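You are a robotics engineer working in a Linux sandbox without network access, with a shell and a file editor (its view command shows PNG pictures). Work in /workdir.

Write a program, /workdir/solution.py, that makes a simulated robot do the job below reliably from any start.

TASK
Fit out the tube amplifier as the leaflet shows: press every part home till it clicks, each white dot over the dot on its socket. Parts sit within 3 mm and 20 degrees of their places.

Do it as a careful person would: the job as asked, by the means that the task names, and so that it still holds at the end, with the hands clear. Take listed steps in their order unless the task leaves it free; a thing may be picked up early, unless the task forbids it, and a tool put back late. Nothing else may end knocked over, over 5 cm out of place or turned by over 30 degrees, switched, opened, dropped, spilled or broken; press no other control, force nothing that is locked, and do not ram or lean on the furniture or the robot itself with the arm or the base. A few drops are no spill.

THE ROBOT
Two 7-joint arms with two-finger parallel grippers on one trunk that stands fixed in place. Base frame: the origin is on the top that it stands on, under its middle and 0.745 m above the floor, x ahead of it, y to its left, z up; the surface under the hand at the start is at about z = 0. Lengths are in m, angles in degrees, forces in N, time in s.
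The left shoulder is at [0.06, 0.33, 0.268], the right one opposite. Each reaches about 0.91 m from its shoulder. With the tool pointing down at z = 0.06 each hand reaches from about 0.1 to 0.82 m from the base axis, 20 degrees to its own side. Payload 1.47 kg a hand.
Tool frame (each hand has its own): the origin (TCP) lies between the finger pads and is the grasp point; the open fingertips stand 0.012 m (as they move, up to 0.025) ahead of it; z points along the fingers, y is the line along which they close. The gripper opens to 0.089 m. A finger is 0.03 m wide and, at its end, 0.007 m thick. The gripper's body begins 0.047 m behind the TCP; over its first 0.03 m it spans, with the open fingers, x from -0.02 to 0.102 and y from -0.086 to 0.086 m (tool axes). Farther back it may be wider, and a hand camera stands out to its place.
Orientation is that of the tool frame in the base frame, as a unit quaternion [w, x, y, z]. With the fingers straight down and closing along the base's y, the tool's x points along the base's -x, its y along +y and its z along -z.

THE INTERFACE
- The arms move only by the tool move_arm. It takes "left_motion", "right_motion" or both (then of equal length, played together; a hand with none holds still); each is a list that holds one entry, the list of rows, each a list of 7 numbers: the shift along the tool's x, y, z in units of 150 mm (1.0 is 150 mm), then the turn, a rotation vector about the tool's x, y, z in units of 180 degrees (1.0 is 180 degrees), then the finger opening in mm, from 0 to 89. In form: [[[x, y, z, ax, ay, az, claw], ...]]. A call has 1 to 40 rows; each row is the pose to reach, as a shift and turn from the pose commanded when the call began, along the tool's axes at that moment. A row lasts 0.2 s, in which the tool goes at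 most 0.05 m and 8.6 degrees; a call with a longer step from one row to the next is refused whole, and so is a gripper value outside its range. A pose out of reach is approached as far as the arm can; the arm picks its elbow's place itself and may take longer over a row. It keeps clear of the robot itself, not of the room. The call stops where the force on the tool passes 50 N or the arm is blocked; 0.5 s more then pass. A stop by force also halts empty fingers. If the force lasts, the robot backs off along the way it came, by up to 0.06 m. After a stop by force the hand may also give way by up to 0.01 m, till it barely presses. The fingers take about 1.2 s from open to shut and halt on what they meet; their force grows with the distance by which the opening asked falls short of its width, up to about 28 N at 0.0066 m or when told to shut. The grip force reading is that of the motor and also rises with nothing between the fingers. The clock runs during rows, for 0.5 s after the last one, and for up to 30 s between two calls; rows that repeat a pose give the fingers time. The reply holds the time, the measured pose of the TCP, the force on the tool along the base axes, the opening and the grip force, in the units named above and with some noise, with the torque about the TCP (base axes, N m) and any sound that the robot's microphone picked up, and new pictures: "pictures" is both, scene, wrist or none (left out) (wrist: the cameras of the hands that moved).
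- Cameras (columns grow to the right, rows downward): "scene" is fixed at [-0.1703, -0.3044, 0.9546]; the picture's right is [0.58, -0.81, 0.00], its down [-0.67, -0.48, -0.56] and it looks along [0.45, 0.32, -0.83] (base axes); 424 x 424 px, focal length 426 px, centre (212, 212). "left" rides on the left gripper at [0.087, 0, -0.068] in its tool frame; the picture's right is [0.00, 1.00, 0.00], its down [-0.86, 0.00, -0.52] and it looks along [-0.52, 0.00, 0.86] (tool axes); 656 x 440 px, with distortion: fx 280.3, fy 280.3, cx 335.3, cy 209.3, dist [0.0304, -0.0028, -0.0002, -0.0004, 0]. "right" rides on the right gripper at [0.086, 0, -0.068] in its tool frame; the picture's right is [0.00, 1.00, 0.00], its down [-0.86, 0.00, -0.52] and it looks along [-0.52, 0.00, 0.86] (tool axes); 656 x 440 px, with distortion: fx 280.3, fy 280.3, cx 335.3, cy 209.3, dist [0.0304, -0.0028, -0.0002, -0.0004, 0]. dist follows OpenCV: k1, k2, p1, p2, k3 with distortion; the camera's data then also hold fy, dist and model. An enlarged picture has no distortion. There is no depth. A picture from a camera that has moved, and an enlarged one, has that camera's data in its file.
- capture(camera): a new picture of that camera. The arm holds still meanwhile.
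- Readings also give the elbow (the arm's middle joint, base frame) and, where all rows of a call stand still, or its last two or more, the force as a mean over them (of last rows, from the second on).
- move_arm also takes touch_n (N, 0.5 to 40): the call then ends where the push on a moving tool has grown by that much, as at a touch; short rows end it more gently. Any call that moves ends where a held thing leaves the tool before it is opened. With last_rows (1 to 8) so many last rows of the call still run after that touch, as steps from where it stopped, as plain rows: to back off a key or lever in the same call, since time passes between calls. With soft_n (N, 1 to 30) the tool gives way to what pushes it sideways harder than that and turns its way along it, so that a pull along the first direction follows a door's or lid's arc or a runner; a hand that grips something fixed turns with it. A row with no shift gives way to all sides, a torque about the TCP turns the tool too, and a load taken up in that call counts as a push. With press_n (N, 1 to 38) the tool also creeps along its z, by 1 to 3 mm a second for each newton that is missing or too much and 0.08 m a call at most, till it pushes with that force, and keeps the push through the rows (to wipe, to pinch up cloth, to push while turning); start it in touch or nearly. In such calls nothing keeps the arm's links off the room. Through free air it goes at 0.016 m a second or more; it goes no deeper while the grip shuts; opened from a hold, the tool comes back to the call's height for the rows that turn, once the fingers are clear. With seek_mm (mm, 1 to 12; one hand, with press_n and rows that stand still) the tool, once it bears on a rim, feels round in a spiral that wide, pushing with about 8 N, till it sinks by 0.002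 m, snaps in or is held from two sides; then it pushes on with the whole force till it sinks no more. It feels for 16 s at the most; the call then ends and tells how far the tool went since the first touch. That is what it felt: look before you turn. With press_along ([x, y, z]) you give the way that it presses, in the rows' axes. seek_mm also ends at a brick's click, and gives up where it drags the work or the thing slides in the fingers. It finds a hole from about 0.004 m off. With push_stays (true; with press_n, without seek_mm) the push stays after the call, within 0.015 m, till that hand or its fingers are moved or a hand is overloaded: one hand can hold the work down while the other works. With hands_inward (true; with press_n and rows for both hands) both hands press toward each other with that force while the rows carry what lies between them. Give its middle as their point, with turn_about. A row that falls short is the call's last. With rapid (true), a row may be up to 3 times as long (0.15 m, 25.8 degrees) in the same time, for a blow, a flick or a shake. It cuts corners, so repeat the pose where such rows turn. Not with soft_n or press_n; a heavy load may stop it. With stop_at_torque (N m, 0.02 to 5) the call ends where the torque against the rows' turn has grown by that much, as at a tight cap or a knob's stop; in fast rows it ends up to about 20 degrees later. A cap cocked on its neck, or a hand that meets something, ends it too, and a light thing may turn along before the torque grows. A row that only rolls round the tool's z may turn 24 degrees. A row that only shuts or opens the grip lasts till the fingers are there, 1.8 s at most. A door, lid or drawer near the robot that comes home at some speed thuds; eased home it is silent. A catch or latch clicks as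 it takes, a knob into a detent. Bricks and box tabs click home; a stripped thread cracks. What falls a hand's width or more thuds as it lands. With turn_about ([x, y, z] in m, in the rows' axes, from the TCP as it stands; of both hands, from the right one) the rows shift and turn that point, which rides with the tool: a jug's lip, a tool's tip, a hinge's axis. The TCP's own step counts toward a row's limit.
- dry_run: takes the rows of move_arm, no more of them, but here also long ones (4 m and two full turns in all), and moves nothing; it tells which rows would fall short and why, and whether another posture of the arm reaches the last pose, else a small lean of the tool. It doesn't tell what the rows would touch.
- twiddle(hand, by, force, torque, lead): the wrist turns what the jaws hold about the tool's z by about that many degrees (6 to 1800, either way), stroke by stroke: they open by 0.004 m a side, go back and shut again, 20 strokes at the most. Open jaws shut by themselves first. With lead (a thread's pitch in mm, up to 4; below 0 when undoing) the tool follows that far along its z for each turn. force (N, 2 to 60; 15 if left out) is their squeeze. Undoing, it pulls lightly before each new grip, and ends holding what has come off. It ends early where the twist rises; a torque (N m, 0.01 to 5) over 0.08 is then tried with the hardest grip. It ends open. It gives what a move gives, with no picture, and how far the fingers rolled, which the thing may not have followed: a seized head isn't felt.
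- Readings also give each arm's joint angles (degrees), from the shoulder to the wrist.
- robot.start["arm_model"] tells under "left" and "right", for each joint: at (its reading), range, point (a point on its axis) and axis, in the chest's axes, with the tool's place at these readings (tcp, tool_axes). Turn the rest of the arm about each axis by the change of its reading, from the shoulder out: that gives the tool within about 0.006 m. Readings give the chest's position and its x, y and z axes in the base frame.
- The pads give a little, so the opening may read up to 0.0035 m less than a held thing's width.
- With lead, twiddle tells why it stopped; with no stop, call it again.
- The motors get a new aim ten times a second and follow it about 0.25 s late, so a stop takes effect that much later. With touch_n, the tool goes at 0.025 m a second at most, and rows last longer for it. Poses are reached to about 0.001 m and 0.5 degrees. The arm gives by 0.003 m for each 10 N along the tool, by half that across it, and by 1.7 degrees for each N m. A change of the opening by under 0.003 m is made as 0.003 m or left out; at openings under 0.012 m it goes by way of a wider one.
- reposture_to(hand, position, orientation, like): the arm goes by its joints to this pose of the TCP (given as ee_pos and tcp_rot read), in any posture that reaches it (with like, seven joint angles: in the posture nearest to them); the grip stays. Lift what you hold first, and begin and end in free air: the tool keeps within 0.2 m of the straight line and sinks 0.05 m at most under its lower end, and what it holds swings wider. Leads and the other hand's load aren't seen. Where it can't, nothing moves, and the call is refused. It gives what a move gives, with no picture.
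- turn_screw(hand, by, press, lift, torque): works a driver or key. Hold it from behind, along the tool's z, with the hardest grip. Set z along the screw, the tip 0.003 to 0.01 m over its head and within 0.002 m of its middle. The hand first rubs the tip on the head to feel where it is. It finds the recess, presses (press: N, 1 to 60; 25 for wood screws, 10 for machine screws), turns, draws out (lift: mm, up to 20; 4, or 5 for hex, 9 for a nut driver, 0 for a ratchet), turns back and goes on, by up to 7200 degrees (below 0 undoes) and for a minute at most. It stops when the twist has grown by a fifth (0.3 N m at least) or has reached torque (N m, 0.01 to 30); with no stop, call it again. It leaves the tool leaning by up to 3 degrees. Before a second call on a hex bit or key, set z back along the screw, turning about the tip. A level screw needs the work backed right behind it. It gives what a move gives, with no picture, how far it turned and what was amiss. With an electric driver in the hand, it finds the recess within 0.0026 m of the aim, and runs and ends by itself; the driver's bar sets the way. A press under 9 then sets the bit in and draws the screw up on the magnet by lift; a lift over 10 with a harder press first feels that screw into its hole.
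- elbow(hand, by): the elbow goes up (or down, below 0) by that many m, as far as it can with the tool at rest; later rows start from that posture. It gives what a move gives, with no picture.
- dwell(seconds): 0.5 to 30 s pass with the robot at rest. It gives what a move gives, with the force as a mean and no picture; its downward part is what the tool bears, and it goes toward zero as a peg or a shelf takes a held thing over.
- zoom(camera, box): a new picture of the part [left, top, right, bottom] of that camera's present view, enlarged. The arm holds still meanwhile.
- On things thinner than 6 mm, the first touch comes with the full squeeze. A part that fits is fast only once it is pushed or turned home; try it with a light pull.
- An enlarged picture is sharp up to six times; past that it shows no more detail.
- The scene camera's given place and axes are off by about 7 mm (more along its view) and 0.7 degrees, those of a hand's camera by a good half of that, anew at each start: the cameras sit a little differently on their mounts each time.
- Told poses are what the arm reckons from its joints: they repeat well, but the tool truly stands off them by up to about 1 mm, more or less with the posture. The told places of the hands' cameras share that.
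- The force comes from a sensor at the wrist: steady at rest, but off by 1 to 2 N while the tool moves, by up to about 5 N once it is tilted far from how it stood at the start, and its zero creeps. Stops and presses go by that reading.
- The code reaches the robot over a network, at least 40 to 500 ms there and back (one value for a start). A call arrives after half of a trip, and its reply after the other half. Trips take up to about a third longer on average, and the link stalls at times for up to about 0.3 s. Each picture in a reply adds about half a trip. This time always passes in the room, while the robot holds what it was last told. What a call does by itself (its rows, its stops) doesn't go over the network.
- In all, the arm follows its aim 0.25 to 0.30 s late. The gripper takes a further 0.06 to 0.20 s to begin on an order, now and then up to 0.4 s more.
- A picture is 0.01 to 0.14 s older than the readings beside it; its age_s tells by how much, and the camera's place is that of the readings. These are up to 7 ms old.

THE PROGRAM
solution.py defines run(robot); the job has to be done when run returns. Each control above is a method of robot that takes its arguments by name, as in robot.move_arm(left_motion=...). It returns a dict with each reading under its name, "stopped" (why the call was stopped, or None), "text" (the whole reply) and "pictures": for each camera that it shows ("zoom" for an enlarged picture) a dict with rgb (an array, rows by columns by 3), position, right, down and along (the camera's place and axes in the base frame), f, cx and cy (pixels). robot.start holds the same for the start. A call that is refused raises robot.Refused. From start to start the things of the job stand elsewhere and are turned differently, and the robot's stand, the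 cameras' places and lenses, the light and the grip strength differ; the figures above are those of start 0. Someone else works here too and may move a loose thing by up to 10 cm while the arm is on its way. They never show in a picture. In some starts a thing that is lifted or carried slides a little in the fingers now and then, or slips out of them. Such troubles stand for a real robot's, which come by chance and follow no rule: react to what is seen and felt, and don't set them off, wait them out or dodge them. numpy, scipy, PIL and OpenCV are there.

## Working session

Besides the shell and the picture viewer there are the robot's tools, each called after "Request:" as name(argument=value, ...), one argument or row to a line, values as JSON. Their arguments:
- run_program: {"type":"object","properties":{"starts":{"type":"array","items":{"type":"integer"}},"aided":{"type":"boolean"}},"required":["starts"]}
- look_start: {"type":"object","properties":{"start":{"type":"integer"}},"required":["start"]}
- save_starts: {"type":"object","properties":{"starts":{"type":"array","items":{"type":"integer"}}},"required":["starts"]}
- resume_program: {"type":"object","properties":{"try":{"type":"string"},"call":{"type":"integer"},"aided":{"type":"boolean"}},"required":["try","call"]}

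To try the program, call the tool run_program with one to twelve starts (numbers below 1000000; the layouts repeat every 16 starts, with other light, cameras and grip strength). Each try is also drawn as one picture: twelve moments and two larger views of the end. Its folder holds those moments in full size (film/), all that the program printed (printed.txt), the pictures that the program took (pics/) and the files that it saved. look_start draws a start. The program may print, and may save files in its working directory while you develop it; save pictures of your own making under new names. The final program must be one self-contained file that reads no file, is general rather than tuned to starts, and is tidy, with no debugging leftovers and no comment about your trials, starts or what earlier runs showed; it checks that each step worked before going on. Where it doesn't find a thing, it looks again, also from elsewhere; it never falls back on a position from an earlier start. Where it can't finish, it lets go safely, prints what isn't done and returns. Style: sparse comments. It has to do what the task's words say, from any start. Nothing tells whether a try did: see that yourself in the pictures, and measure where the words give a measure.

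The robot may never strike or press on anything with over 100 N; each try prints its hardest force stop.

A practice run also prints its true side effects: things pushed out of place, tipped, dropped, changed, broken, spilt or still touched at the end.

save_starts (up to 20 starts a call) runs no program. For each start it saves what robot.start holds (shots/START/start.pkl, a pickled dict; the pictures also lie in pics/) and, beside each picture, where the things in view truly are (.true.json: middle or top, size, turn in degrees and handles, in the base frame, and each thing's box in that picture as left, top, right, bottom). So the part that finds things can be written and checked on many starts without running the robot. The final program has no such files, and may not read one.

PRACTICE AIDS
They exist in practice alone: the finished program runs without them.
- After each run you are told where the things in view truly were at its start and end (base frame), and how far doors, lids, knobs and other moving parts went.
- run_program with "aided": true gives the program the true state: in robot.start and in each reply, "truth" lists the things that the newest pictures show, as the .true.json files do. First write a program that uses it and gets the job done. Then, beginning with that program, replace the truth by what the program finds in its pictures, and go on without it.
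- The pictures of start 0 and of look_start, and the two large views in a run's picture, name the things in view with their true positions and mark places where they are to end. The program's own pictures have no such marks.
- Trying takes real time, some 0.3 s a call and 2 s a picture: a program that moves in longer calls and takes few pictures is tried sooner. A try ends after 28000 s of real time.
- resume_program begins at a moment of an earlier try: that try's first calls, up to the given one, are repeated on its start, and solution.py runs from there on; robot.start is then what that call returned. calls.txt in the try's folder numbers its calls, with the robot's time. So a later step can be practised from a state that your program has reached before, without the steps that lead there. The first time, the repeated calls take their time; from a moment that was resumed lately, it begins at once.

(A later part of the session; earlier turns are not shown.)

```bash
cd /workdir && sed -n 1,270p src/g_job.py
```

```text
# ---------------------------------------------------------------- the job

class Job:
    def __init__(self, robot):
        self.robot = robot
        self.hands = [Hand(robot, name) for name in ("left", "right")]
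        self.bench = Bench(self.hands)
        self.random = np.random.default_rng(0)
        self.misses, self.snags, self.sweeps = [], 0, 0
        self.stale, self.wary = True, False

    def other(self, hand):
        return self.hands[hand.side > 0]

    def obstacles(self, hand, without=None):
        other = self.other(hand)
        carried = [Thing(other.held.shapes, other.tool @ other.held.pose)] if other.held else []
        return [t for t in self.bench.things() if t is not without] + [gripper_at(other.tool, other.width)] + carried

    # ---- getting about

    def travel(self, hand, goal, opening=None):
        """Up, across and down to the goal, by the lowest way that is clear."""
        chain, clutter = hand.chain, Clutter(self.obstacles(hand))
        points, final = body(max(hand.width, opening or 0), hand.held), chain.solve(goal)
        hand.balked.append(goal)
        detours = None, (0.32, 0, 0.5), (0.42, 0, 0.5), (0.3, 0.4, 1), (0.3, 0.4, 0)
        for detour, height in itertools.product(detours, (0.18, 0.23, 0.29)):
            up, over = (pose.shifted(Z * max(0, height - pose.apply(points)[:, 2].min())) for pose in (hand.aim, goal))
            postures = [chain.follow(q, [pose]) for q, pose in ((hand.q, up), (final, over))]
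            if chain.strain(postures[1]) == np.inf or postures[0] is None:
                continue
            stops = [over]
            if detour:
                x, homeward, share = detour
                halfway = postures[0] + share * (postures[1] - postures[0])
                y = (1 - homeward) * (up.p + over.p)[1] / 2 + homeward * hand.base[1]
                stops.insert(0, Pose(np.array([x, y, max(up.p[2], over.p[2])]), chain.forward(halfway)[0].R))
                postures.insert(1, chain.converge(halfway, stops[0]))
                if chain.strain(postures[1]) == np.inf:
                    continue
            way = [chain.forward(q)[0] for a, b in zip(postures, postures[1:]) for q in np.linspace(a, b, 20)]
            room = clutter.clearance(points, [up, over], 0.03)
            if (clutter.clearance(points, way, 0.03) < room - 0.3 * abs(room) - 0.001
                    or clutter.clearance(body(opening or hand.width, hand.held), between(over, goal, 0.015)) < 0):
                continue
            if up.gap(hand.aim)[0] > 0.003:
                hand.go(up)
            if all(hand.swing_to(stop, posture) for stop, posture in zip(stops, postures[1:])):
                if opening not in (None, hand.asked):
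                    hand.jaws(opening)
                if over.gap(goal)[0] > 0:
                    hand.go(goal)
                hand.balked.pop()
                return
        raise Setback(f"the {hand.name} hand has no clear way to its goal")

    def park(self, hand, work=None):
        """Put the hand aside. Its shoulder bulges to one side, which is turned away from work close to it."""
        way, out = 40, 0.37
        if work is not None and np.linalg.norm((work - hand.base)[:2]) < 0.24:
            toward = heading(work - hand.base) * hand.side
            way, out = min(toward + 38, 40) if toward > -50 else toward + 182, 0.43
        spot = hand.base + out * level(way * hand.side) + Z * 0.34
        if np.linalg.norm(hand.tool.p - spot) > 0.02:
            if np.linalg.norm((self.other(hand).tool.p - hand.base)[:2]) < 0.26 and hand.tool.p[2] > 0.3:
                self.park(self.other(hand))
            yaws = way * hand.side + np.arange(-135, 136, 45)
            self.travel(hand, min((Pose(spot, pointing_down(yaw)) for yaw in yaws), key=hand.effort))

    def back_off(self):
        for hand in self.hands:
            if hand.tool.p[2] < 0.17:
                hand.feel(hand.aim.advanced(-0.03), 15, 0.005)

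    # ---- looking

    def sweep(self):
        """Pictures of the whole table, from other places each time."""
        views, height = [], (0.35, 0.31, 0.39)[self.sweeps % 3]
        scatter = 0.035 if self.sweeps else 0.0
        self.sweeps += 1
        for hand in sorted(self.hands, key=lambda hand: hand.tool.p[1] * hand.side):
            self.park(self.other(hand))
            for x, y, side in ((0.30, 0.64, 60), (0.50, 0.58, 20), (0.50, 0.36, 0), (0.44, 0.14, 0), (0.36, -0.04, -45),
                               (0.25, 0.0, -90), (0.25, 0.18, -80), (0.28, 0.38, -30), (0.22, 0.54, 60)):
                eye = np.array([x, y * hand.side, height]) + self.random.uniform(-scatter, scatter, 3) * [1, 1, 0]
                with contextlib.suppress(Setback):
                    self.travel(hand, hand.camera_at(eye, eye - Z, side * hand.side), None if hand.held else OPEN)
                    views.append(hand.capture())
        return views

    def survey(self):
        """Find everything on the table, and true up the cameras on it. Looks a second time if a part is missing."""
        bench, views = self.bench, []
        for _ in range(2):
            views += self.sweep()
            bench.fixtures = find_fixtures(views)
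            self.true_up(bench.fixtures, views, (16, 10, 6, 4))
            bench.loose = bench.parts_in(views)
            self.true_up(bench.fixtures + bench.loose, views, (5, 3, 3))
            for part in bench.loose:
                bench.rest(part)
            present = [part.kind for part in bench.loose + [hand.held for hand in self.hands if hand.held]]
            wanted = [seat.kind for seat in bench.seats if not seat.filled]
            if all(present.count(kind) >= wanted.count(kind) for kind in KINDS):
                break
        self.stale, self.wary = False, False

    def true_up(self, things, views, reaches):
        trims = fit(things, views, reaches, slack=(0.006, 0.012))
        for hand in self.hands:
            hand.trim = hand.trim @ trims.get(hand.name, Pose())

    def look(self, hand, part, bearing=None):
        """A picture of the part from the handiest side that is free; given a bearing, from well aside of that."""
        clutter, target, options = Clutter(self.obstacles(hand, part)), part.middle, []
        for way, side, aside in itertools.product(range(0, 360, 30), (0, 45, -45, 90, -90), (0.09, 0.14)):
            eye = target * [1, 1, 0] + aside * level(way) + Z * max(0.255, target[2] + 0.21)
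            cost = abs(side) / 150 + abs(abs(part.pose.axis @ level(way)) - 0.7) / 2 + 10 * (aside - 0.09)
            apart = 100 if bearing is None else abs(wrap(way - bearing))
            if apart > 50:
                options.append((cost + abs(apart - 100) / 40, (way, eye, hand.camera_at(eye, target, way + side))))

        def surcharge(option):
            _, eye, pose = option
            sights = np.linspace([target, *part.ends], eye, 30)[2:15]
            hidden = np.mean(clutter.distances(sights.reshape(-1, 3), 0.005).reshape(-1, 3).min(0) < 0.002)
            cost = 2 * hidden + tightness(clutter.clearance(body(OPEN), [pose], 0.04) - 0.015, 0.025)
            return cost + hand.effort(pose, pose.shifted(Z * 0.04)) if cost < np.inf else cost

        choice = cheapest(options, surcharge)[1]
        if not choice:
            raise Setback(f"the {hand.name} hand cannot look at the {part.kind.name}")
        self.travel(hand, choice[2], OPEN)
        return hand.capture(), choice[0]

    def recheck(self, fixtures, views):
        """Follow small shifts of the fixtures. A big one calls for a survey, unless there has just been one."""
        for thing in fixtures:
            seen = replace(thing)
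            fit([seen], views, (9, 5, 3, 3))
            if seen.support > 0.5:
                thing.pose = seen.pose
            elif seen.support < 0.35 and seen.seen > 150 and self.wary:
                raise Moved("the chassis or a board is not where it was")

    # ---- taking up and laying down

    def seat_stretch(self, hand, seat):
        return hand.stretch(self.bench.home(seat).apply(Z * seat.kind.reach))

    def serving(self, hand, kind):
        return min([self.seat_stretch(hand, seat) for seat in self.bench.vacant(kind)], default=0)

    def choose_grip(self, hand, part, limit=20):
        """The best grip for that hand and its cost, given which hand would then press the part home."""
        serving = {CROWN: self.serving(hand, part.kind), WAIST: self.serving(self.other(hand), part.kind)}
        serving[SHIFT], efforts = min(serving.values()), {}

        def reach(grip):
            tool = part.pose @ grip.tool
            key = tuple(np.round(np.r_[tool.p / 0.02, 7 * tool.R.ravel()]))
            if key not in efforts:
                efforts[key] = hand.effort(tool.advanced(-0.06), tool, tool.shifted(Z * 0.2))
            return efforts[key] + serving[grip.use] + 3 * tool.kinship([miss for _, miss in self.misses], 0.008, 12)

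        return best_grip(part, [thing for thing in self.bench.things() if thing is not part], reach, limit)

    def fetch(self, kind):
        """Take up the handiest loose part of that kind, with the hand that suits both the part and its seat."""
        bench, best, choice, self.snags = self.bench, 25, None, 0
        pairs = [(hand, part) for hand in self.hands for part in bench.loose if part.kind is kind]
        for hand, part in sorted(pairs, key=lambda pair: pair[0].stretch(pair[1].middle)):
            cost = sum((1 + (who is hand) / 2) * (np.linalg.norm(tool.p - part.middle) < 0.07) for who, tool in self.misses)
            cost -= 3 * (bench.chassis.distance(part.middle - Z * 0.03) < 0 and part.middle[2] > 0.045)
            cost += self.choose_grip(hand, part, best - cost)[0]
            if cost < best:
                best, choice = cost, (hand, part)
        if not choice:
            raise Moved(f"no loose {kind.name} is in sight")
        hand, part = choice
        self.misses.append((hand, Pose(part.middle)))
        self.park(self.other(hand), part.middle)
        first, bearing = self.look(hand, part)
        views = [first, self.look(hand, part, bearing)[0]]
        self.recheck(bench.fixtures[:3], views)
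        bench.update(views, part.middle)
        there = [p for p in bench.loose if p.kind is kind and np.linalg.norm(p.middle - part.middle) < 0.04]
        if not there:
            raise Setback(f"the {kind.name} is not where it was")
        self.take(hand, min(there, key=lambda p: np.linalg.norm(p.middle - part.middle)), views)
        self.misses = [miss for miss in self.misses if np.linalg.norm(miss[1].p - part.middle) > 0.07]

    def take(self, hand, part, views):
        grip = self.choose_grip(hand, part)[1]
        if not grip:
            raise Setback(f"there is no room to grip the {part.kind.name}")
        self.misses.append((hand, part.pose @ grip.tool))
        self.travel(hand, (part.pose @ grip.tool).advanced(-0.055), grip.opening)
        last, seen = hand.capture(), replace(part)
        fit([seen], [last], (8, 4))
        if seen.support < 0.5 or np.linalg.norm(last.project(seen.middle) - last.project(part.middle)) > 7:
            raise Setback(f"the {part.kind.name} has moved")
        seen = replace(part)
        fit([seen], views + [last], (4, 3))
        part.pose = seen.pose if grip.use != CROWN and part.kind.waists else part.pose.shifted(seen.middle - part.middle)
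        self.bench.rest(part)
        goal = part.pose @ grip.tool
        if not hand.feel(goal.advanced(-0.008), 5, 0.005) and hand.feel(goal, 4):
            hand.move(hand.aim.advanced(-0.001))
        if hand.tool.gap(goal)[0] > 0.0045:
            raise Setback(f"the fingers met something beside the {part.kind.name}")
        self.shut(hand, grip, part)
        self.bench.loose.remove(part)
        hand.feel(hand.aim.shifted(Z * 0.022), 15, 0.005)

    def shut(self, hand, grip, part):
        """Shut the fingers on a part; they centre it between them."""
        hand.jaws(0)
        if abs(hand.width + 0.0005 - grip.width) > 0.0045:
            hand.jaws(grip.opening)
            raise Setback(f"the fingers did not close on the {part.kind.name} as they should")
        held = hand.tool.inverse() @ part.pose
        if abs(held.axis[1]) < 0.5:
            held = Pose(held.p * [1, 0, 1], rodrigues(swing(held.axis, held.axis * [1, 0, 1])) @ held.R)
        hand.held, hand.grip = replace(part, pose=held), replace(grip, width=hand.width)
        hand.sure, self.wary = not part.kind.waists, True

    def set_down(self, hand):
        """Put what the hand holds on a free spot: level if it is long, else as upright as the fingers allow."""
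        held, points, floor = hand.held, body(hand.width, hand.held), self.bench.floors()
        wanted = 90 if held.kind.waists and angle(held.pose.axis, -Z) > 40 else 0
        lean = min((turn(Y, a) for a in range(-40, 41)),
                   key=lambda R: abs(angle(DOWN @ R @ held.pose.axis, Z) - wanted) + 0.1 * angle(R[2], Z))
        square = np.array(list(itertools.product(np.linspace(-1, 1, 9), np.linspace(-1, 1, 7), [0])))
        self.park(self.other(hand))
        clutter, options = Clutter(self.obstacles(hand)), []
        ahead = {taker: self.serving(self.other(taker) if wanted else taker, held.kind) for taker in self.hands}
        spots = [np.array([x, y, 0]) for x in np.arange(0.2, 0.54, 0.02) for y in np.arange(-0.56, 0.62, 0.02)]
        spots = [(np.linalg.norm(spot - hand.aim.p) + 2 * abs(spot[0] - 0.33)
                  + min(ahead[taker] + 12 * max(0, abs(np.linalg.norm(spot - taker.base) - 0.38) - 0.13) for taker in ahead),
                  spot) for spot in spots if floor(spot[None]) is not None]
        for yaw, margin in itertools.product(range(0, 360, 30), (0.02, 0.006)):
            R = pointing_down(yaw) @ lean
            offset = np.r_[(R @ held.middle)[:2], (points @ R[2]).min()]
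            half = [held.kind.length / 2 if wanted else held.kind.radius + margin, held.kind.radius + margin, 0]
            patch = (square * half) @ turn(Z, heading(R @ held.pose.axis)).T
            cost = hand.aim.gap(Pose(hand.aim.p, R))[1] / 600 + 0.012 / margin
            options += [(cost + more, (spot, R, offset, patch)) for more, spot in spots]

        def goal_for(spot, R, offset, patch):
            height = floor(spot + patch)
            return None if height is None else Pose(spot + Z * height - offset, R)

        def surcharge(option):
            goal = goal_for(*option)
            if not goal or clutter.clearance(body(hand.width + 0.016), [goal.shifted(Z * 0.008)]) < 0.005:
                return np.inf
            return hand.effort(goal, goal.shifted(Z * 0.2))

        choice = cheapest(options, surcharge)[1]
        if not choice:
            raise Setback(f"there is no free spot for the {held.kind.name}")
        goal = goal_for(*choice)
        self.travel(hand, goal.shifted(Z * 0.025))
        if not hand.feel(goal.shifted(Z * 0.008), 4, 0.005):
            hand.feel(goal.shifted(-Z * 0.003), 2.5, 0.0015)
```

```bash
cd /workdir && sed -n 270,520p src/g_job.py; cat exp/harness.py exp/x.py build.py
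```

```text
            hand.feel(goal.shifted(-Z * 0.003), 2.5, 0.0015)
        self.bench.loose.append(Thing(held.shapes, hand.tool @ held.pose))
        hand.let_go(0.016, Z * 0.05)

    # ---- between the hands

    def meeting_places(self, hand):
        """Part poses in the air, top toward the other hand and +x toward this one, with their costs."""
        for x, y, turned, tilt in itertools.product((0.32, 0.38), (0.06, 0.0), (0, 20, -20), (45, 35, 55)):
            toward = level(90 * hand.side + turned)
            cos, sin = level(tilt)[:2]
            yield (abs(turned) / 80 + abs(tilt - 45) / 50 + 2 * (x - 0.32) + 2 * (0.06 - y),
                   Pose(np.array([x, y * hand.side, 0.235]), frame(cos * Z - sin * toward, toward)))

    def pass_over(self, giver):
        """The other hand takes the part: by the crown if it is held by the waist, else by the waist."""
        taker, held, options = self.other(giver), giver.held, []
        giving, clutter = held.pose.inverse(), Clutter(self.bench.things())
        use, lower = (CROWN, giver) if giver.grip.use == WAIST else (WAIST, taker)
        for cost, grip in grips_beside(held.kind, use, giving, giver.width):
            if use == CROWN and held.keyed:
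                cost += min(5, self.best_seat(taker, replace(held, pose=grip.tool.inverse()), grip.width)[0])
            bearing = heading(-(giving if use == CROWN else grip.tool).axis)
            options += [(cost + more, (grip, place, place.rolled(-bearing))) for more, place in self.meeting_places(lower)]

        def surcharge(option):
            grip, _, pose = option
            poses = pose @ giving, (pose @ grip.tool).advanced(-0.07), pose @ grip.tool
            return (tightness(clutter.clearance(body(0.05), poses, 0.03) - 0.015, 0.015)
                    + giver.effort(poses[0]) + taker.effort(*poses[1:]))

        choice = cheapest(options, surcharge)[1]
        if not choice:
            return self.set_down(giver)
        grip, place, pose = choice
        goal = pose @ grip.tool
        self.park(taker)
        self.travel(giver, pose @ giving)
        self.travel(taker, goal.advanced(-0.07), grip.opening)
        self.confirm(giver, [hand.capture().within(giver.tool) for hand in self.hands])
        try:
            if not taker.move(goal.advanced(-0.04)) or taker.feel(goal, 6, 0.005):
                raise Setback(f"the {taker.name} hand touched the {held.kind.name} too soon")
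            self.shut(taker, grip, replace(held, pose=pose))
        except Setback:
            taker.move(goal.advanced(-0.07))
            raise
        giver.let_go(0.02, 0.07 * (place.R[:, 0] if use == CROWN else place.axis))
        if use == CROWN:
            self.inspect(taker, place)

    def confirm(self, hand, views):
        """Check that a part still sits in the fingers as it was taken."""
        seen = refind(hand.held, views)
        settle(seen, views)
        if seen.support > 0.5 and np.linalg.norm(seen.ends - hand.held.ends, axis=1).max() > 0.005:
            hand.held = seen
            raise Setback(f"the {seen.kind.name} sits askew in the fingers")

    def inspect(self, hand, place=None):
        """Roll the part before the other camera, to learn just how it sits in the fingers and where its dot is."""
        viewer, held = self.other(hand), hand.held
        watching = Pose(np.array([0.085, 0, 0.022]), frame(-X, -Z))
        if place is None:
            plain = Pose(Z * (held.kind.reach + 0.02), DOWN)
            options = [(cost, (place, place.rolled(roll) @ plain))
                       for cost, place in self.meeting_places(viewer) for roll in range(0, 360, 90)]
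            choice = cheapest(options, lambda option: hand.effort(option[1]) + viewer.effort(option[0] @ watching))[1]
            if not choice:
                raise Setback(f"the {held.kind.name} cannot be shown to the other hand")
            place = choice[0]
            self.park(viewer)
            self.travel(hand, choice[1])
        self.travel(viewer, place @ watching, OPEN)
        wrist, views = np.degrees(hand.q[6]), []
        rolls = np.linspace(-145, 145, 6) if held.kind.dot else np.clip(wrist, -70, 70) + np.array([-80, 0, 80])
        for roll in rolls[::1 if wrist < 0 else -1] + self.random.uniform(-15, 15):
            hand.roll_to(roll)
            views.append(viewer.capture().within(hand.tool))
        self.measure(hand, views)

    def measure(self, hand, views):
        held = refind(hand.held, views)
        if held.support < 0.5:
            raise Setback(f"the {held.kind.name} does not show clearly in the fingers")
        hand.held = held
        if held.kind.dot:
            bearing, clarity = find_dot(held, views)
            if clarity < 15:
                raise Setback(f"the dot of the {held.kind.name} does not show")
            held.pose, held.keyed = held.pose.rolled(bearing), True
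        hand.sure = True

    # ---- pressing home

    def best_seat(self, hand, held, width):
        """The cost, seat and turn at which the hand can best press home a part that it holds like that."""
        bench, clutter = self.bench, Clutter(self.bench.things())
        if angle(held.pose.axis, -Z) > 12:
            return np.inf, None

        def surcharge(option):
            goal = bench.home(option[0]).rolled(option[1]) @ held.pose.inverse()
            way = [goal.shifted(Z * up) for up in (0.001, 0.012, 0.026, 0.044, 0.07)]
            cost = tightness(clutter.clearance(body(width + 0.008), way), 0.006)
            return cost + hand.effort(goal, way[-1], goal.shifted(-Z * 0.015)) if cost < np.inf else cost

        yaws = {yaw: abs(yaw) / 8 for yaw in (0, 4, -4, 8, -8)} if held.kind.dot else dict.fromkeys(range(0, 360, 10), 0)
        seats = {seat: seat.tries + 2 - self.seat_stretch(self.other(hand), seat) / 4 for seat in bench.vacant(held.kind)
                 if all(part.distance(bench.home(seat).apply(Z * 0.02)) > held.kind.radius for part in bench.loose)}
        return cheapest([(seats[seat] + yaws[yaw], (seat, yaw)) for seat in seats for yaw in yaws], surcharge)

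    def press_home(self, hand):
        kind, bench = hand.held.kind, self.bench
        choice = self.best_seat(hand, hand.held, hand.width)[1]
        if not choice:
            return self.pass_over(hand) if kind.waists and self.serving(hand, kind) < 6 else self.set_down(hand)
        seat, yaw = choice
        seat.tries += 1
        from_home = Pose().rolled(yaw) @ hand.held.pose.inverse()
        self.park(self.other(hand), bench.home(seat).p)
        self.travel(hand, (bench.home(seat) @ from_home).shifted(Z * (kind.hover - kind.home)))
        self.recheck([bench.chassis], [hand.capture()])
        goal, grip, hand.sure = bench.home(seat) @ from_home, hand.grip, False
        self.push(hand, seat, goal)
        if not hand.snapped and not self.caught(hand):
            raise Setback(f"the {kind.name} is not in its socket")
        hand.let_go(0.008, Z * (kind.length - kind.reach + 0.025))
        if not hand.snapped:
            self.thumb(hand, seat)
        if not hand.snapped and seat.tries < 4:
            self.draw_out(hand, seat, grip, goal)
        seat.filled, seat.clicked = True, hand.snapped

    def push(self, hand, seat, goal):
        """Feel for the mouth of the socket, and press the part in as hard as the grip allows."""
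        kind, hand.snapped = seat.kind, False
        ring = [(0.0015 if seat.tries % 2 else 0.0025) * level(way) for way in range(0, 360, 60)]
        for offset in [np.zeros(3)] + ring * (seat.tries > 1):
            aim, entered, touched = goal.shifted(offset), False, None
            if offset.any():
                hand.move(aim.shifted(Z * (hand.aim.p - aim.p)))
            if not hand.feel(aim.shifted(Z * (kind.rim - kind.home + 0.004)), 5, 0.004):
                for push in hand.bear(aim.shifted(-Z * 0.004)):
                    foot = kind.home + (hand.tool.p - aim.p)[2]
                    touched = foot if touched is None and push > 2.5 else touched
                    entered |= hand.snapped or foot < (kind.home + kind.rim) / 2 or foot < (touched or 0) - 0.0015
                    if push > (34 if entered else 11):
                        break
            hand.move(aim.shifted(Z * (hand.tool.p - aim.p + (0 if entered else 0.004))))
            if entered:
                return
        raise Setback(f"the {kind.name} does not go into its socket")

    @staticmethod
    def caught(hand):
        """Whether the socket holds the part from both sides."""
        here = hand.aim
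        for way in (1, -1):
            met = hand.feel(here.shifted(way * 0.006 * here.R[:, 1]), 3, 0.001)
            hand.move(here)
            if not met:
                return False
        return True

    def thumb(self, hand, seat):
        """Press on the top of a part that stands in its socket, with the shut fingertips."""
        top = Pose(self.bench.home(seat).apply(Z * (seat.kind.length + fingertip(0))), frame(-Z, hand.aim.R[:, 0]))
        hand.go(top.shifted(Z * 0.025))
        hand.jaws(0)
        hand.feel(top.shifted(Z * 0.008), 4, 0.004)
        for push in hand.bear(top.shifted(-Z * 0.005)):
            if push > 41:
                break
        sunk = hand.tool.p[2] < top.p[2] - 0.005
        hand.move(top.shifted(Z * 0.025), stride=0.015)
        if sunk and not hand.snapped:
            raise Moved(f"the {seat.kind.name} no longer stands in its socket")

    def draw_out(self, hand, seat, grip, goal):
        """Take hold again of a part that gave no click. If a light pull does not lift it, it is home after all."""
        hand.jaws(grip.width + 0.008)
        hand.feel(goal, 5, 0.004)
        self.shut(hand, grip, Thing([seat.kind], self.bench.home(seat)))
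        if not hand.feel(hand.aim.shifted(Z * 0.008), 6, 0.001):
            raise Setback(f"the {seat.kind.name} did not click")
        hand.let_go(0.008, Z * (seat.kind.length - seat.kind.reach + 0.025))
        hand.snapped = True

    # ---- the whole

    def step(self, kind):
        hand = next((hand for hand in self.hands if hand.held), None)
        if self.stale:
            self.survey()
        elif not hand:
            self.fetch(kind)
        elif hand.grip.use == SHIFT or hand.held.kind is not kind or self.snags > 5:
            self.set_down(hand)
        elif hand.grip.use == WAIST:
            self.pass_over(hand)
        elif hand.sure:
            self.press_home(hand)
        elif kind.waists:
            self.inspect(hand)
        else:
            self.set_down(hand)

    def persist(self, step, finished):
        """Repeat a step till the work is finished, backing off after each setback; tells whether it was."""
        patience, troubled = 45, False
        while not finished() and patience > 0:
            patience -= 6 if self.stale else 1
            try:
                if troubled:
                    self.back_off()
                troubled = False
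                step()
            except (Setback, self.robot.Refused) as setback:
                print(f"Setback: {setback}")
                self.snags += 1
                self.stale |= isinstance(setback, Moved)
                troubled = True
        return finished()

    def fit_all(self, kind):
        while vacant := len(self.bench.vacant(kind)):
            for hand in self.hands:
                hand.balked.clear()
            if not self.persist(lambda: self.step(kind), lambda: len(self.bench.vacant(kind)) < vacant):
                return

    def clear_hands(self):
        self.stale = False
        for hand in self.hands:
            self.persist(lambda: self.set_down(hand), lambda: not hand.held)
        for hand in sorted(self.hands, key=lambda hand: hand.tool.p[2]):
            with contextlib.suppress(Setback):
                self.park(hand)


def run(robot):
    job = Job(robot)
    for kind in KINDS:
        job.fit_all(kind)
    job.clear_hands()
    undone = [seat.kind.name for seat in job.bench.seats if not seat.clicked]
    print("Not pressed home: " + ", ".join(undone) if undone else "Every part is pressed home.")
import pickle, time, os, traceback
np.set_printoptions(precision=1,suppress=True,linewidth=170)
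START=int(os.getcwd().split('start')[-1].split('_')[0]) if 'start' in os.getcwd() else 0
NAMES=['rectifier','power','capacitor','radio','shield','knob','jewel']
def labels(k):
    out=[]
    for l in pickle.load(open(f'/workdir/tmp/lab{k}.pkl','rb')):
        kind=KINDS[l['kind']]; ax=np.sin(np.radians(l['tilt']))*level(l['az'])+np.cos(np.radians(l['tilt']))*Z
        out.append(Thing([kind],along(np.array(l['c'])-ax*kind.length/2,ax)))
    return out
class Spy:
    def __init__(s,robot): s.r=robot; s.start=robot.start; s.Refused=robot.Refused; s.n=0; s.truth=robot.start.get('truth',[]); s.t=0; s.job=None
    def __getattr__(s,name):
        def call(**k):
            try: r=getattr(s.r,name)(**k)
            except s.Refused as e: log('   REFUSED',name,str(e)[:200],k.get('position'),np.round(k.get('like',0)),[np.degrees(h.q).round() for h in s.job.hands]); raise
            if name=='reposture_to':
                q=np.array(r[k['hand']+'_joint angles']); h=s.job.hands[k['hand']=='right']
                print(s.n,k['hand'],'dq',np.abs(q-np.degrees(h.q)).max().round(),'t',round(r['time_s']-s.t,1),'dev',np.abs(q-k['like']).max().round(),'q',q.round(),'elbow z',r[k['hand']+'_elbow'][2],'err',(np.array(r[k['hand']+'_ee_pos'])-k['position'])*1000,file=MOVES,flush=True)
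            if s.t>CAP: raise TimeUp()
            s.n+=1; s.last=r['text']; s.t=r.get('time_s',s.t); s.truth=r.get('truth',s.truth)
            h=re.search('heard:.*',r['text'])
            if h: log('   ',h.group(0))
            if r.get('stopped') and 'as much as was asked' not in r['stopped']: log('   STOPPED',r['stopped'][:200])
            return r
        return call
class TimeUp(Exception): pass
CAP=2600; ONLY=None; SPY=None; MOVES=open('moves.txt','w'); LOG=open('log.txt','w'); PICS=open('views.pkl','wb')
def log(*a): print(f'[{SPY.n} {SPY.t:.0f}s]',*a,file=LOG,flush=True)
def true_of(kind,point):
    c=[t for t in SPY.truth if NAMES[kind.label-8] in t['name']]
    return min(c,key=lambda t:np.linalg.norm(point-t['centre'])) if c else None
def versus(tag,kind,pose):
    m=pose.apply(Z*kind.length/2); t=true_of(kind,m)
    if t: log('   ',tag,'true-est',(t['centre']-m)*1000,'tilt',t['tilt'],round(angle(pose.axis,Z)),'yaw',t['yaw'],round(wrap(heading(pose.R[:,0])+90)))
    return t
def tup(P): return (P.p.copy(),P.R.copy())
_view=Hand.capture
def view(self):
    v=_view(self); J=SPY.job; import inspect as I
    stack=[f.function for f in I.stack(0)]
    v.rec=dict(jpg=cv2.imencode('.jpg',v.rgb,[1,96,cv2.IMWRITE_JPEG_SAMPLING_FACTOR,cv2.IMWRITE_JPEG_SAMPLING_FACTOR_444])[1],hand=v.hand,f=v.f,centre=v.centre,size=v.size,opening=self.width,
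        told=tup(v.told),tool=tup(v.tool),pose=tup(v.pose),stack=stack,n=SPY.n,truth=SPY.truth,hands=[(tup(h.tool),h.width,h.held and (h.held.kind.label,tup(h.held.pose))) for h in J.hands],
        fixtures=[([CHASSIS,TUBE_BOARD,SMALL_BOARD,LEAFLET].index(t.shapes),tup(t.pose)) for t in J.bench.fixtures],loose=[(t.kind.label,tup(t.pose)) for t in J.bench.loose],done=[s.filled for s in J.bench.seats])
    pickle.dump(v.rec,PICS); PICS.flush(); return v
Hand.capture=view
def show(x): return x.name if isinstance(x,(Hand,Kind)) else (x.kind.name,x.at) if isinstance(x,Seat) else (x.middle*1000).round() if isinstance(x,Thing) and x.kind else ''
def around(name,before=None,after=None,cls=Job):
    f=getattr(cls,name)
    def g(self,*a,**k):
        if before: before(self,*a)
        try: r=f(self,*a,**k)
        except Setback:
            if after: after(self,'FAIL',*a)
            raise
        if after: after(self,r,*a)
        return r
    setattr(cls,name,g)
for n in ('survey','fetch','take','set_down','pass_over','press_home','thumb','draw_out'): around(n,lambda J,*a,n=n:log(n,*map(show,a)))
def _surveyed(J,r):
    B=J.bench; log('    found',[sum(p.kind is k for p in B.loose) for k in KINDS],'fix',[([CHASSIS,TUBE_BOARD,SMALL_BOARD,LEAFLET].index(t.shapes),round(t.support,2)) for t in B.fixtures],'trim',[(h.trim.p*1000).round(1).tolist() for h in J.hands])
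around('survey',None,_surveyed)
def _shut0(J,hand,grip,part): log('    grip',hand.name,grip.use,f'cost {grip.cost:.1f} lean {angle(hand.tool.axis,-Z):.0f} w {grip.width*1000:.1f} open {grip.opening*1000:.0f} F',hand.force); versus('before',part.kind,part.pose)
around('shut',_shut0,lambda J,r,hand,*a:log(f'    width {hand.width*1000:.1f} force',hand.force))
_refind=refind
def refind(held,views):
    r=_refind(held,views); log('    refind',(r.ends-held.ends).ravel()*1000,round(r.support,2),r.matched); return r
_dot=find_dot
def find_dot(part,views):
    r=_dot(part,views); log('    dot',round(r[0]),round(r[1])); return r
def _measured(J,r,hand,views):
    if hand.held: log('    held foot',hand.held.pose.p*1000,'tilt',np.degrees(hand.held.pose.axis[:2]),round(hand.held.support,2)); versus('held',hand.held.kind,hand.tool@hand.held.pose)
around('measure',None,_measured)
def _re0(J,fx,views):
    out=[]
    for t in fx: s=replace(t); fit([s],views,(9,5,3,3)); out.append((round(s.support,2),int(s.seen),round(1000*s.pose.gap(t.pose)[0],1)))
    if any(a<.6 and b>50 or c>1.5 for a,b,c in out): log('    recheck',out)
around('recheck',_re0)
def _push0(J,hand,seat,goal):
    log('    seat',hand.name,seat.at,'try',seat.tries,'tool x',round(heading(goal.R[:,0])),'chassis',round(heading(J.bench.chassis.pose.R[:,0])),'lean',round(angle(goal.axis,-Z),1)); versus('hover',seat.kind,hand.tool@hand.held.pose); J._home=seat.kind.home
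def _push1(J,r,hand,seat,goal):
    log('    pushed',r,hand.snapped,hand.force); versus('home',seat.kind,J.bench.home(seat))
around('push',_push0,_push1)
_caught=Job.caught
def caught(hand): r=_caught(hand); log('    caught',r); return r
Job.caught=staticmethod(caught)
def _go(h,r,goal,*a):
    if r=='FAIL': log('    short',h.name,(h.tool.p*1000).round(),'goal',(goal.p*1000).round(),'turn',round(h.tool.gap(goal)[1]),'q',[np.degrees(k.q).round() for k in SPY.job.hands],'F',h.force)
around('go',None,_go,Hand)
def _tr(J,r,h,goal,*a):
    if r=='FAIL': log('    travel',h.name,(h.tool.p*1000).round(),'goal',(goal.p*1000).round(),goal.axis,'q',np.degrees(h.q).round())
around('travel',None,_tr)
around('thumb',None,lambda J,r,hand,seat:(log('    thumbed',r,hand.snapped),versus('home',seat.kind,J.bench.home(seat))))
_bear=Hand.bear
def bear(self,goal):
    out=[]; F0=self.force; low=.004 if self.held else .005
    try:
        for p in _bear(self,goal):
            e=(self.tool.p-goal.p)*1000; f=self.force-F0
            out.append(f'{e[2]+1000*(SPY.job._home-low):.1f}:{p:.0f}'+(f'/{np.hypot(*f[:2]):.0f}' if np.hypot(*f[:2])>3 else '')+(f'~{np.hypot(*e[:2]):.1f}' if np.hypot(*e[:2])>1 else '')); yield p
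    finally: log('    bear',' '.join(out))
Hand.bear=bear
import builtins
def print(*a,**k):
    if 'file' in k: return builtins.print(*a,**k)
    log('**',*a)
_run=run
def run(robot):
    global SPY
    SPY=Spy(robot); J=SPY.job=Job(SPY)
    try:
        for kind in (ONLY or KINDS): J.fit_all(kind)
        J.clear_hands()
    except Exception: log(traceback.format_exc()[-1500:])
    import resource
    builtins.print('cpu',round(time.process_time()),'t',round(SPY.t),'MB',resource.getrusage(0).ru_maxrss//1000,'clicked',''.join('x' if s.clicked else 'o' if s.filled else '.' for s in J.bench.seats))
CAP=2300
import sys, glob
s=''.join(open(f).read() for f in sorted(glob.glob('/workdir/src/*.py'))); w=open('/workdir/tmp/weights.py').read()
open('/workdir/lib.py','w').write(s+w)
args=sys.argv[1:]
if args!=['lib']:
    for a in args: s+='\n\n'+open(a).read()
    open('/workdir/solution.py','w').write(s+w)
```

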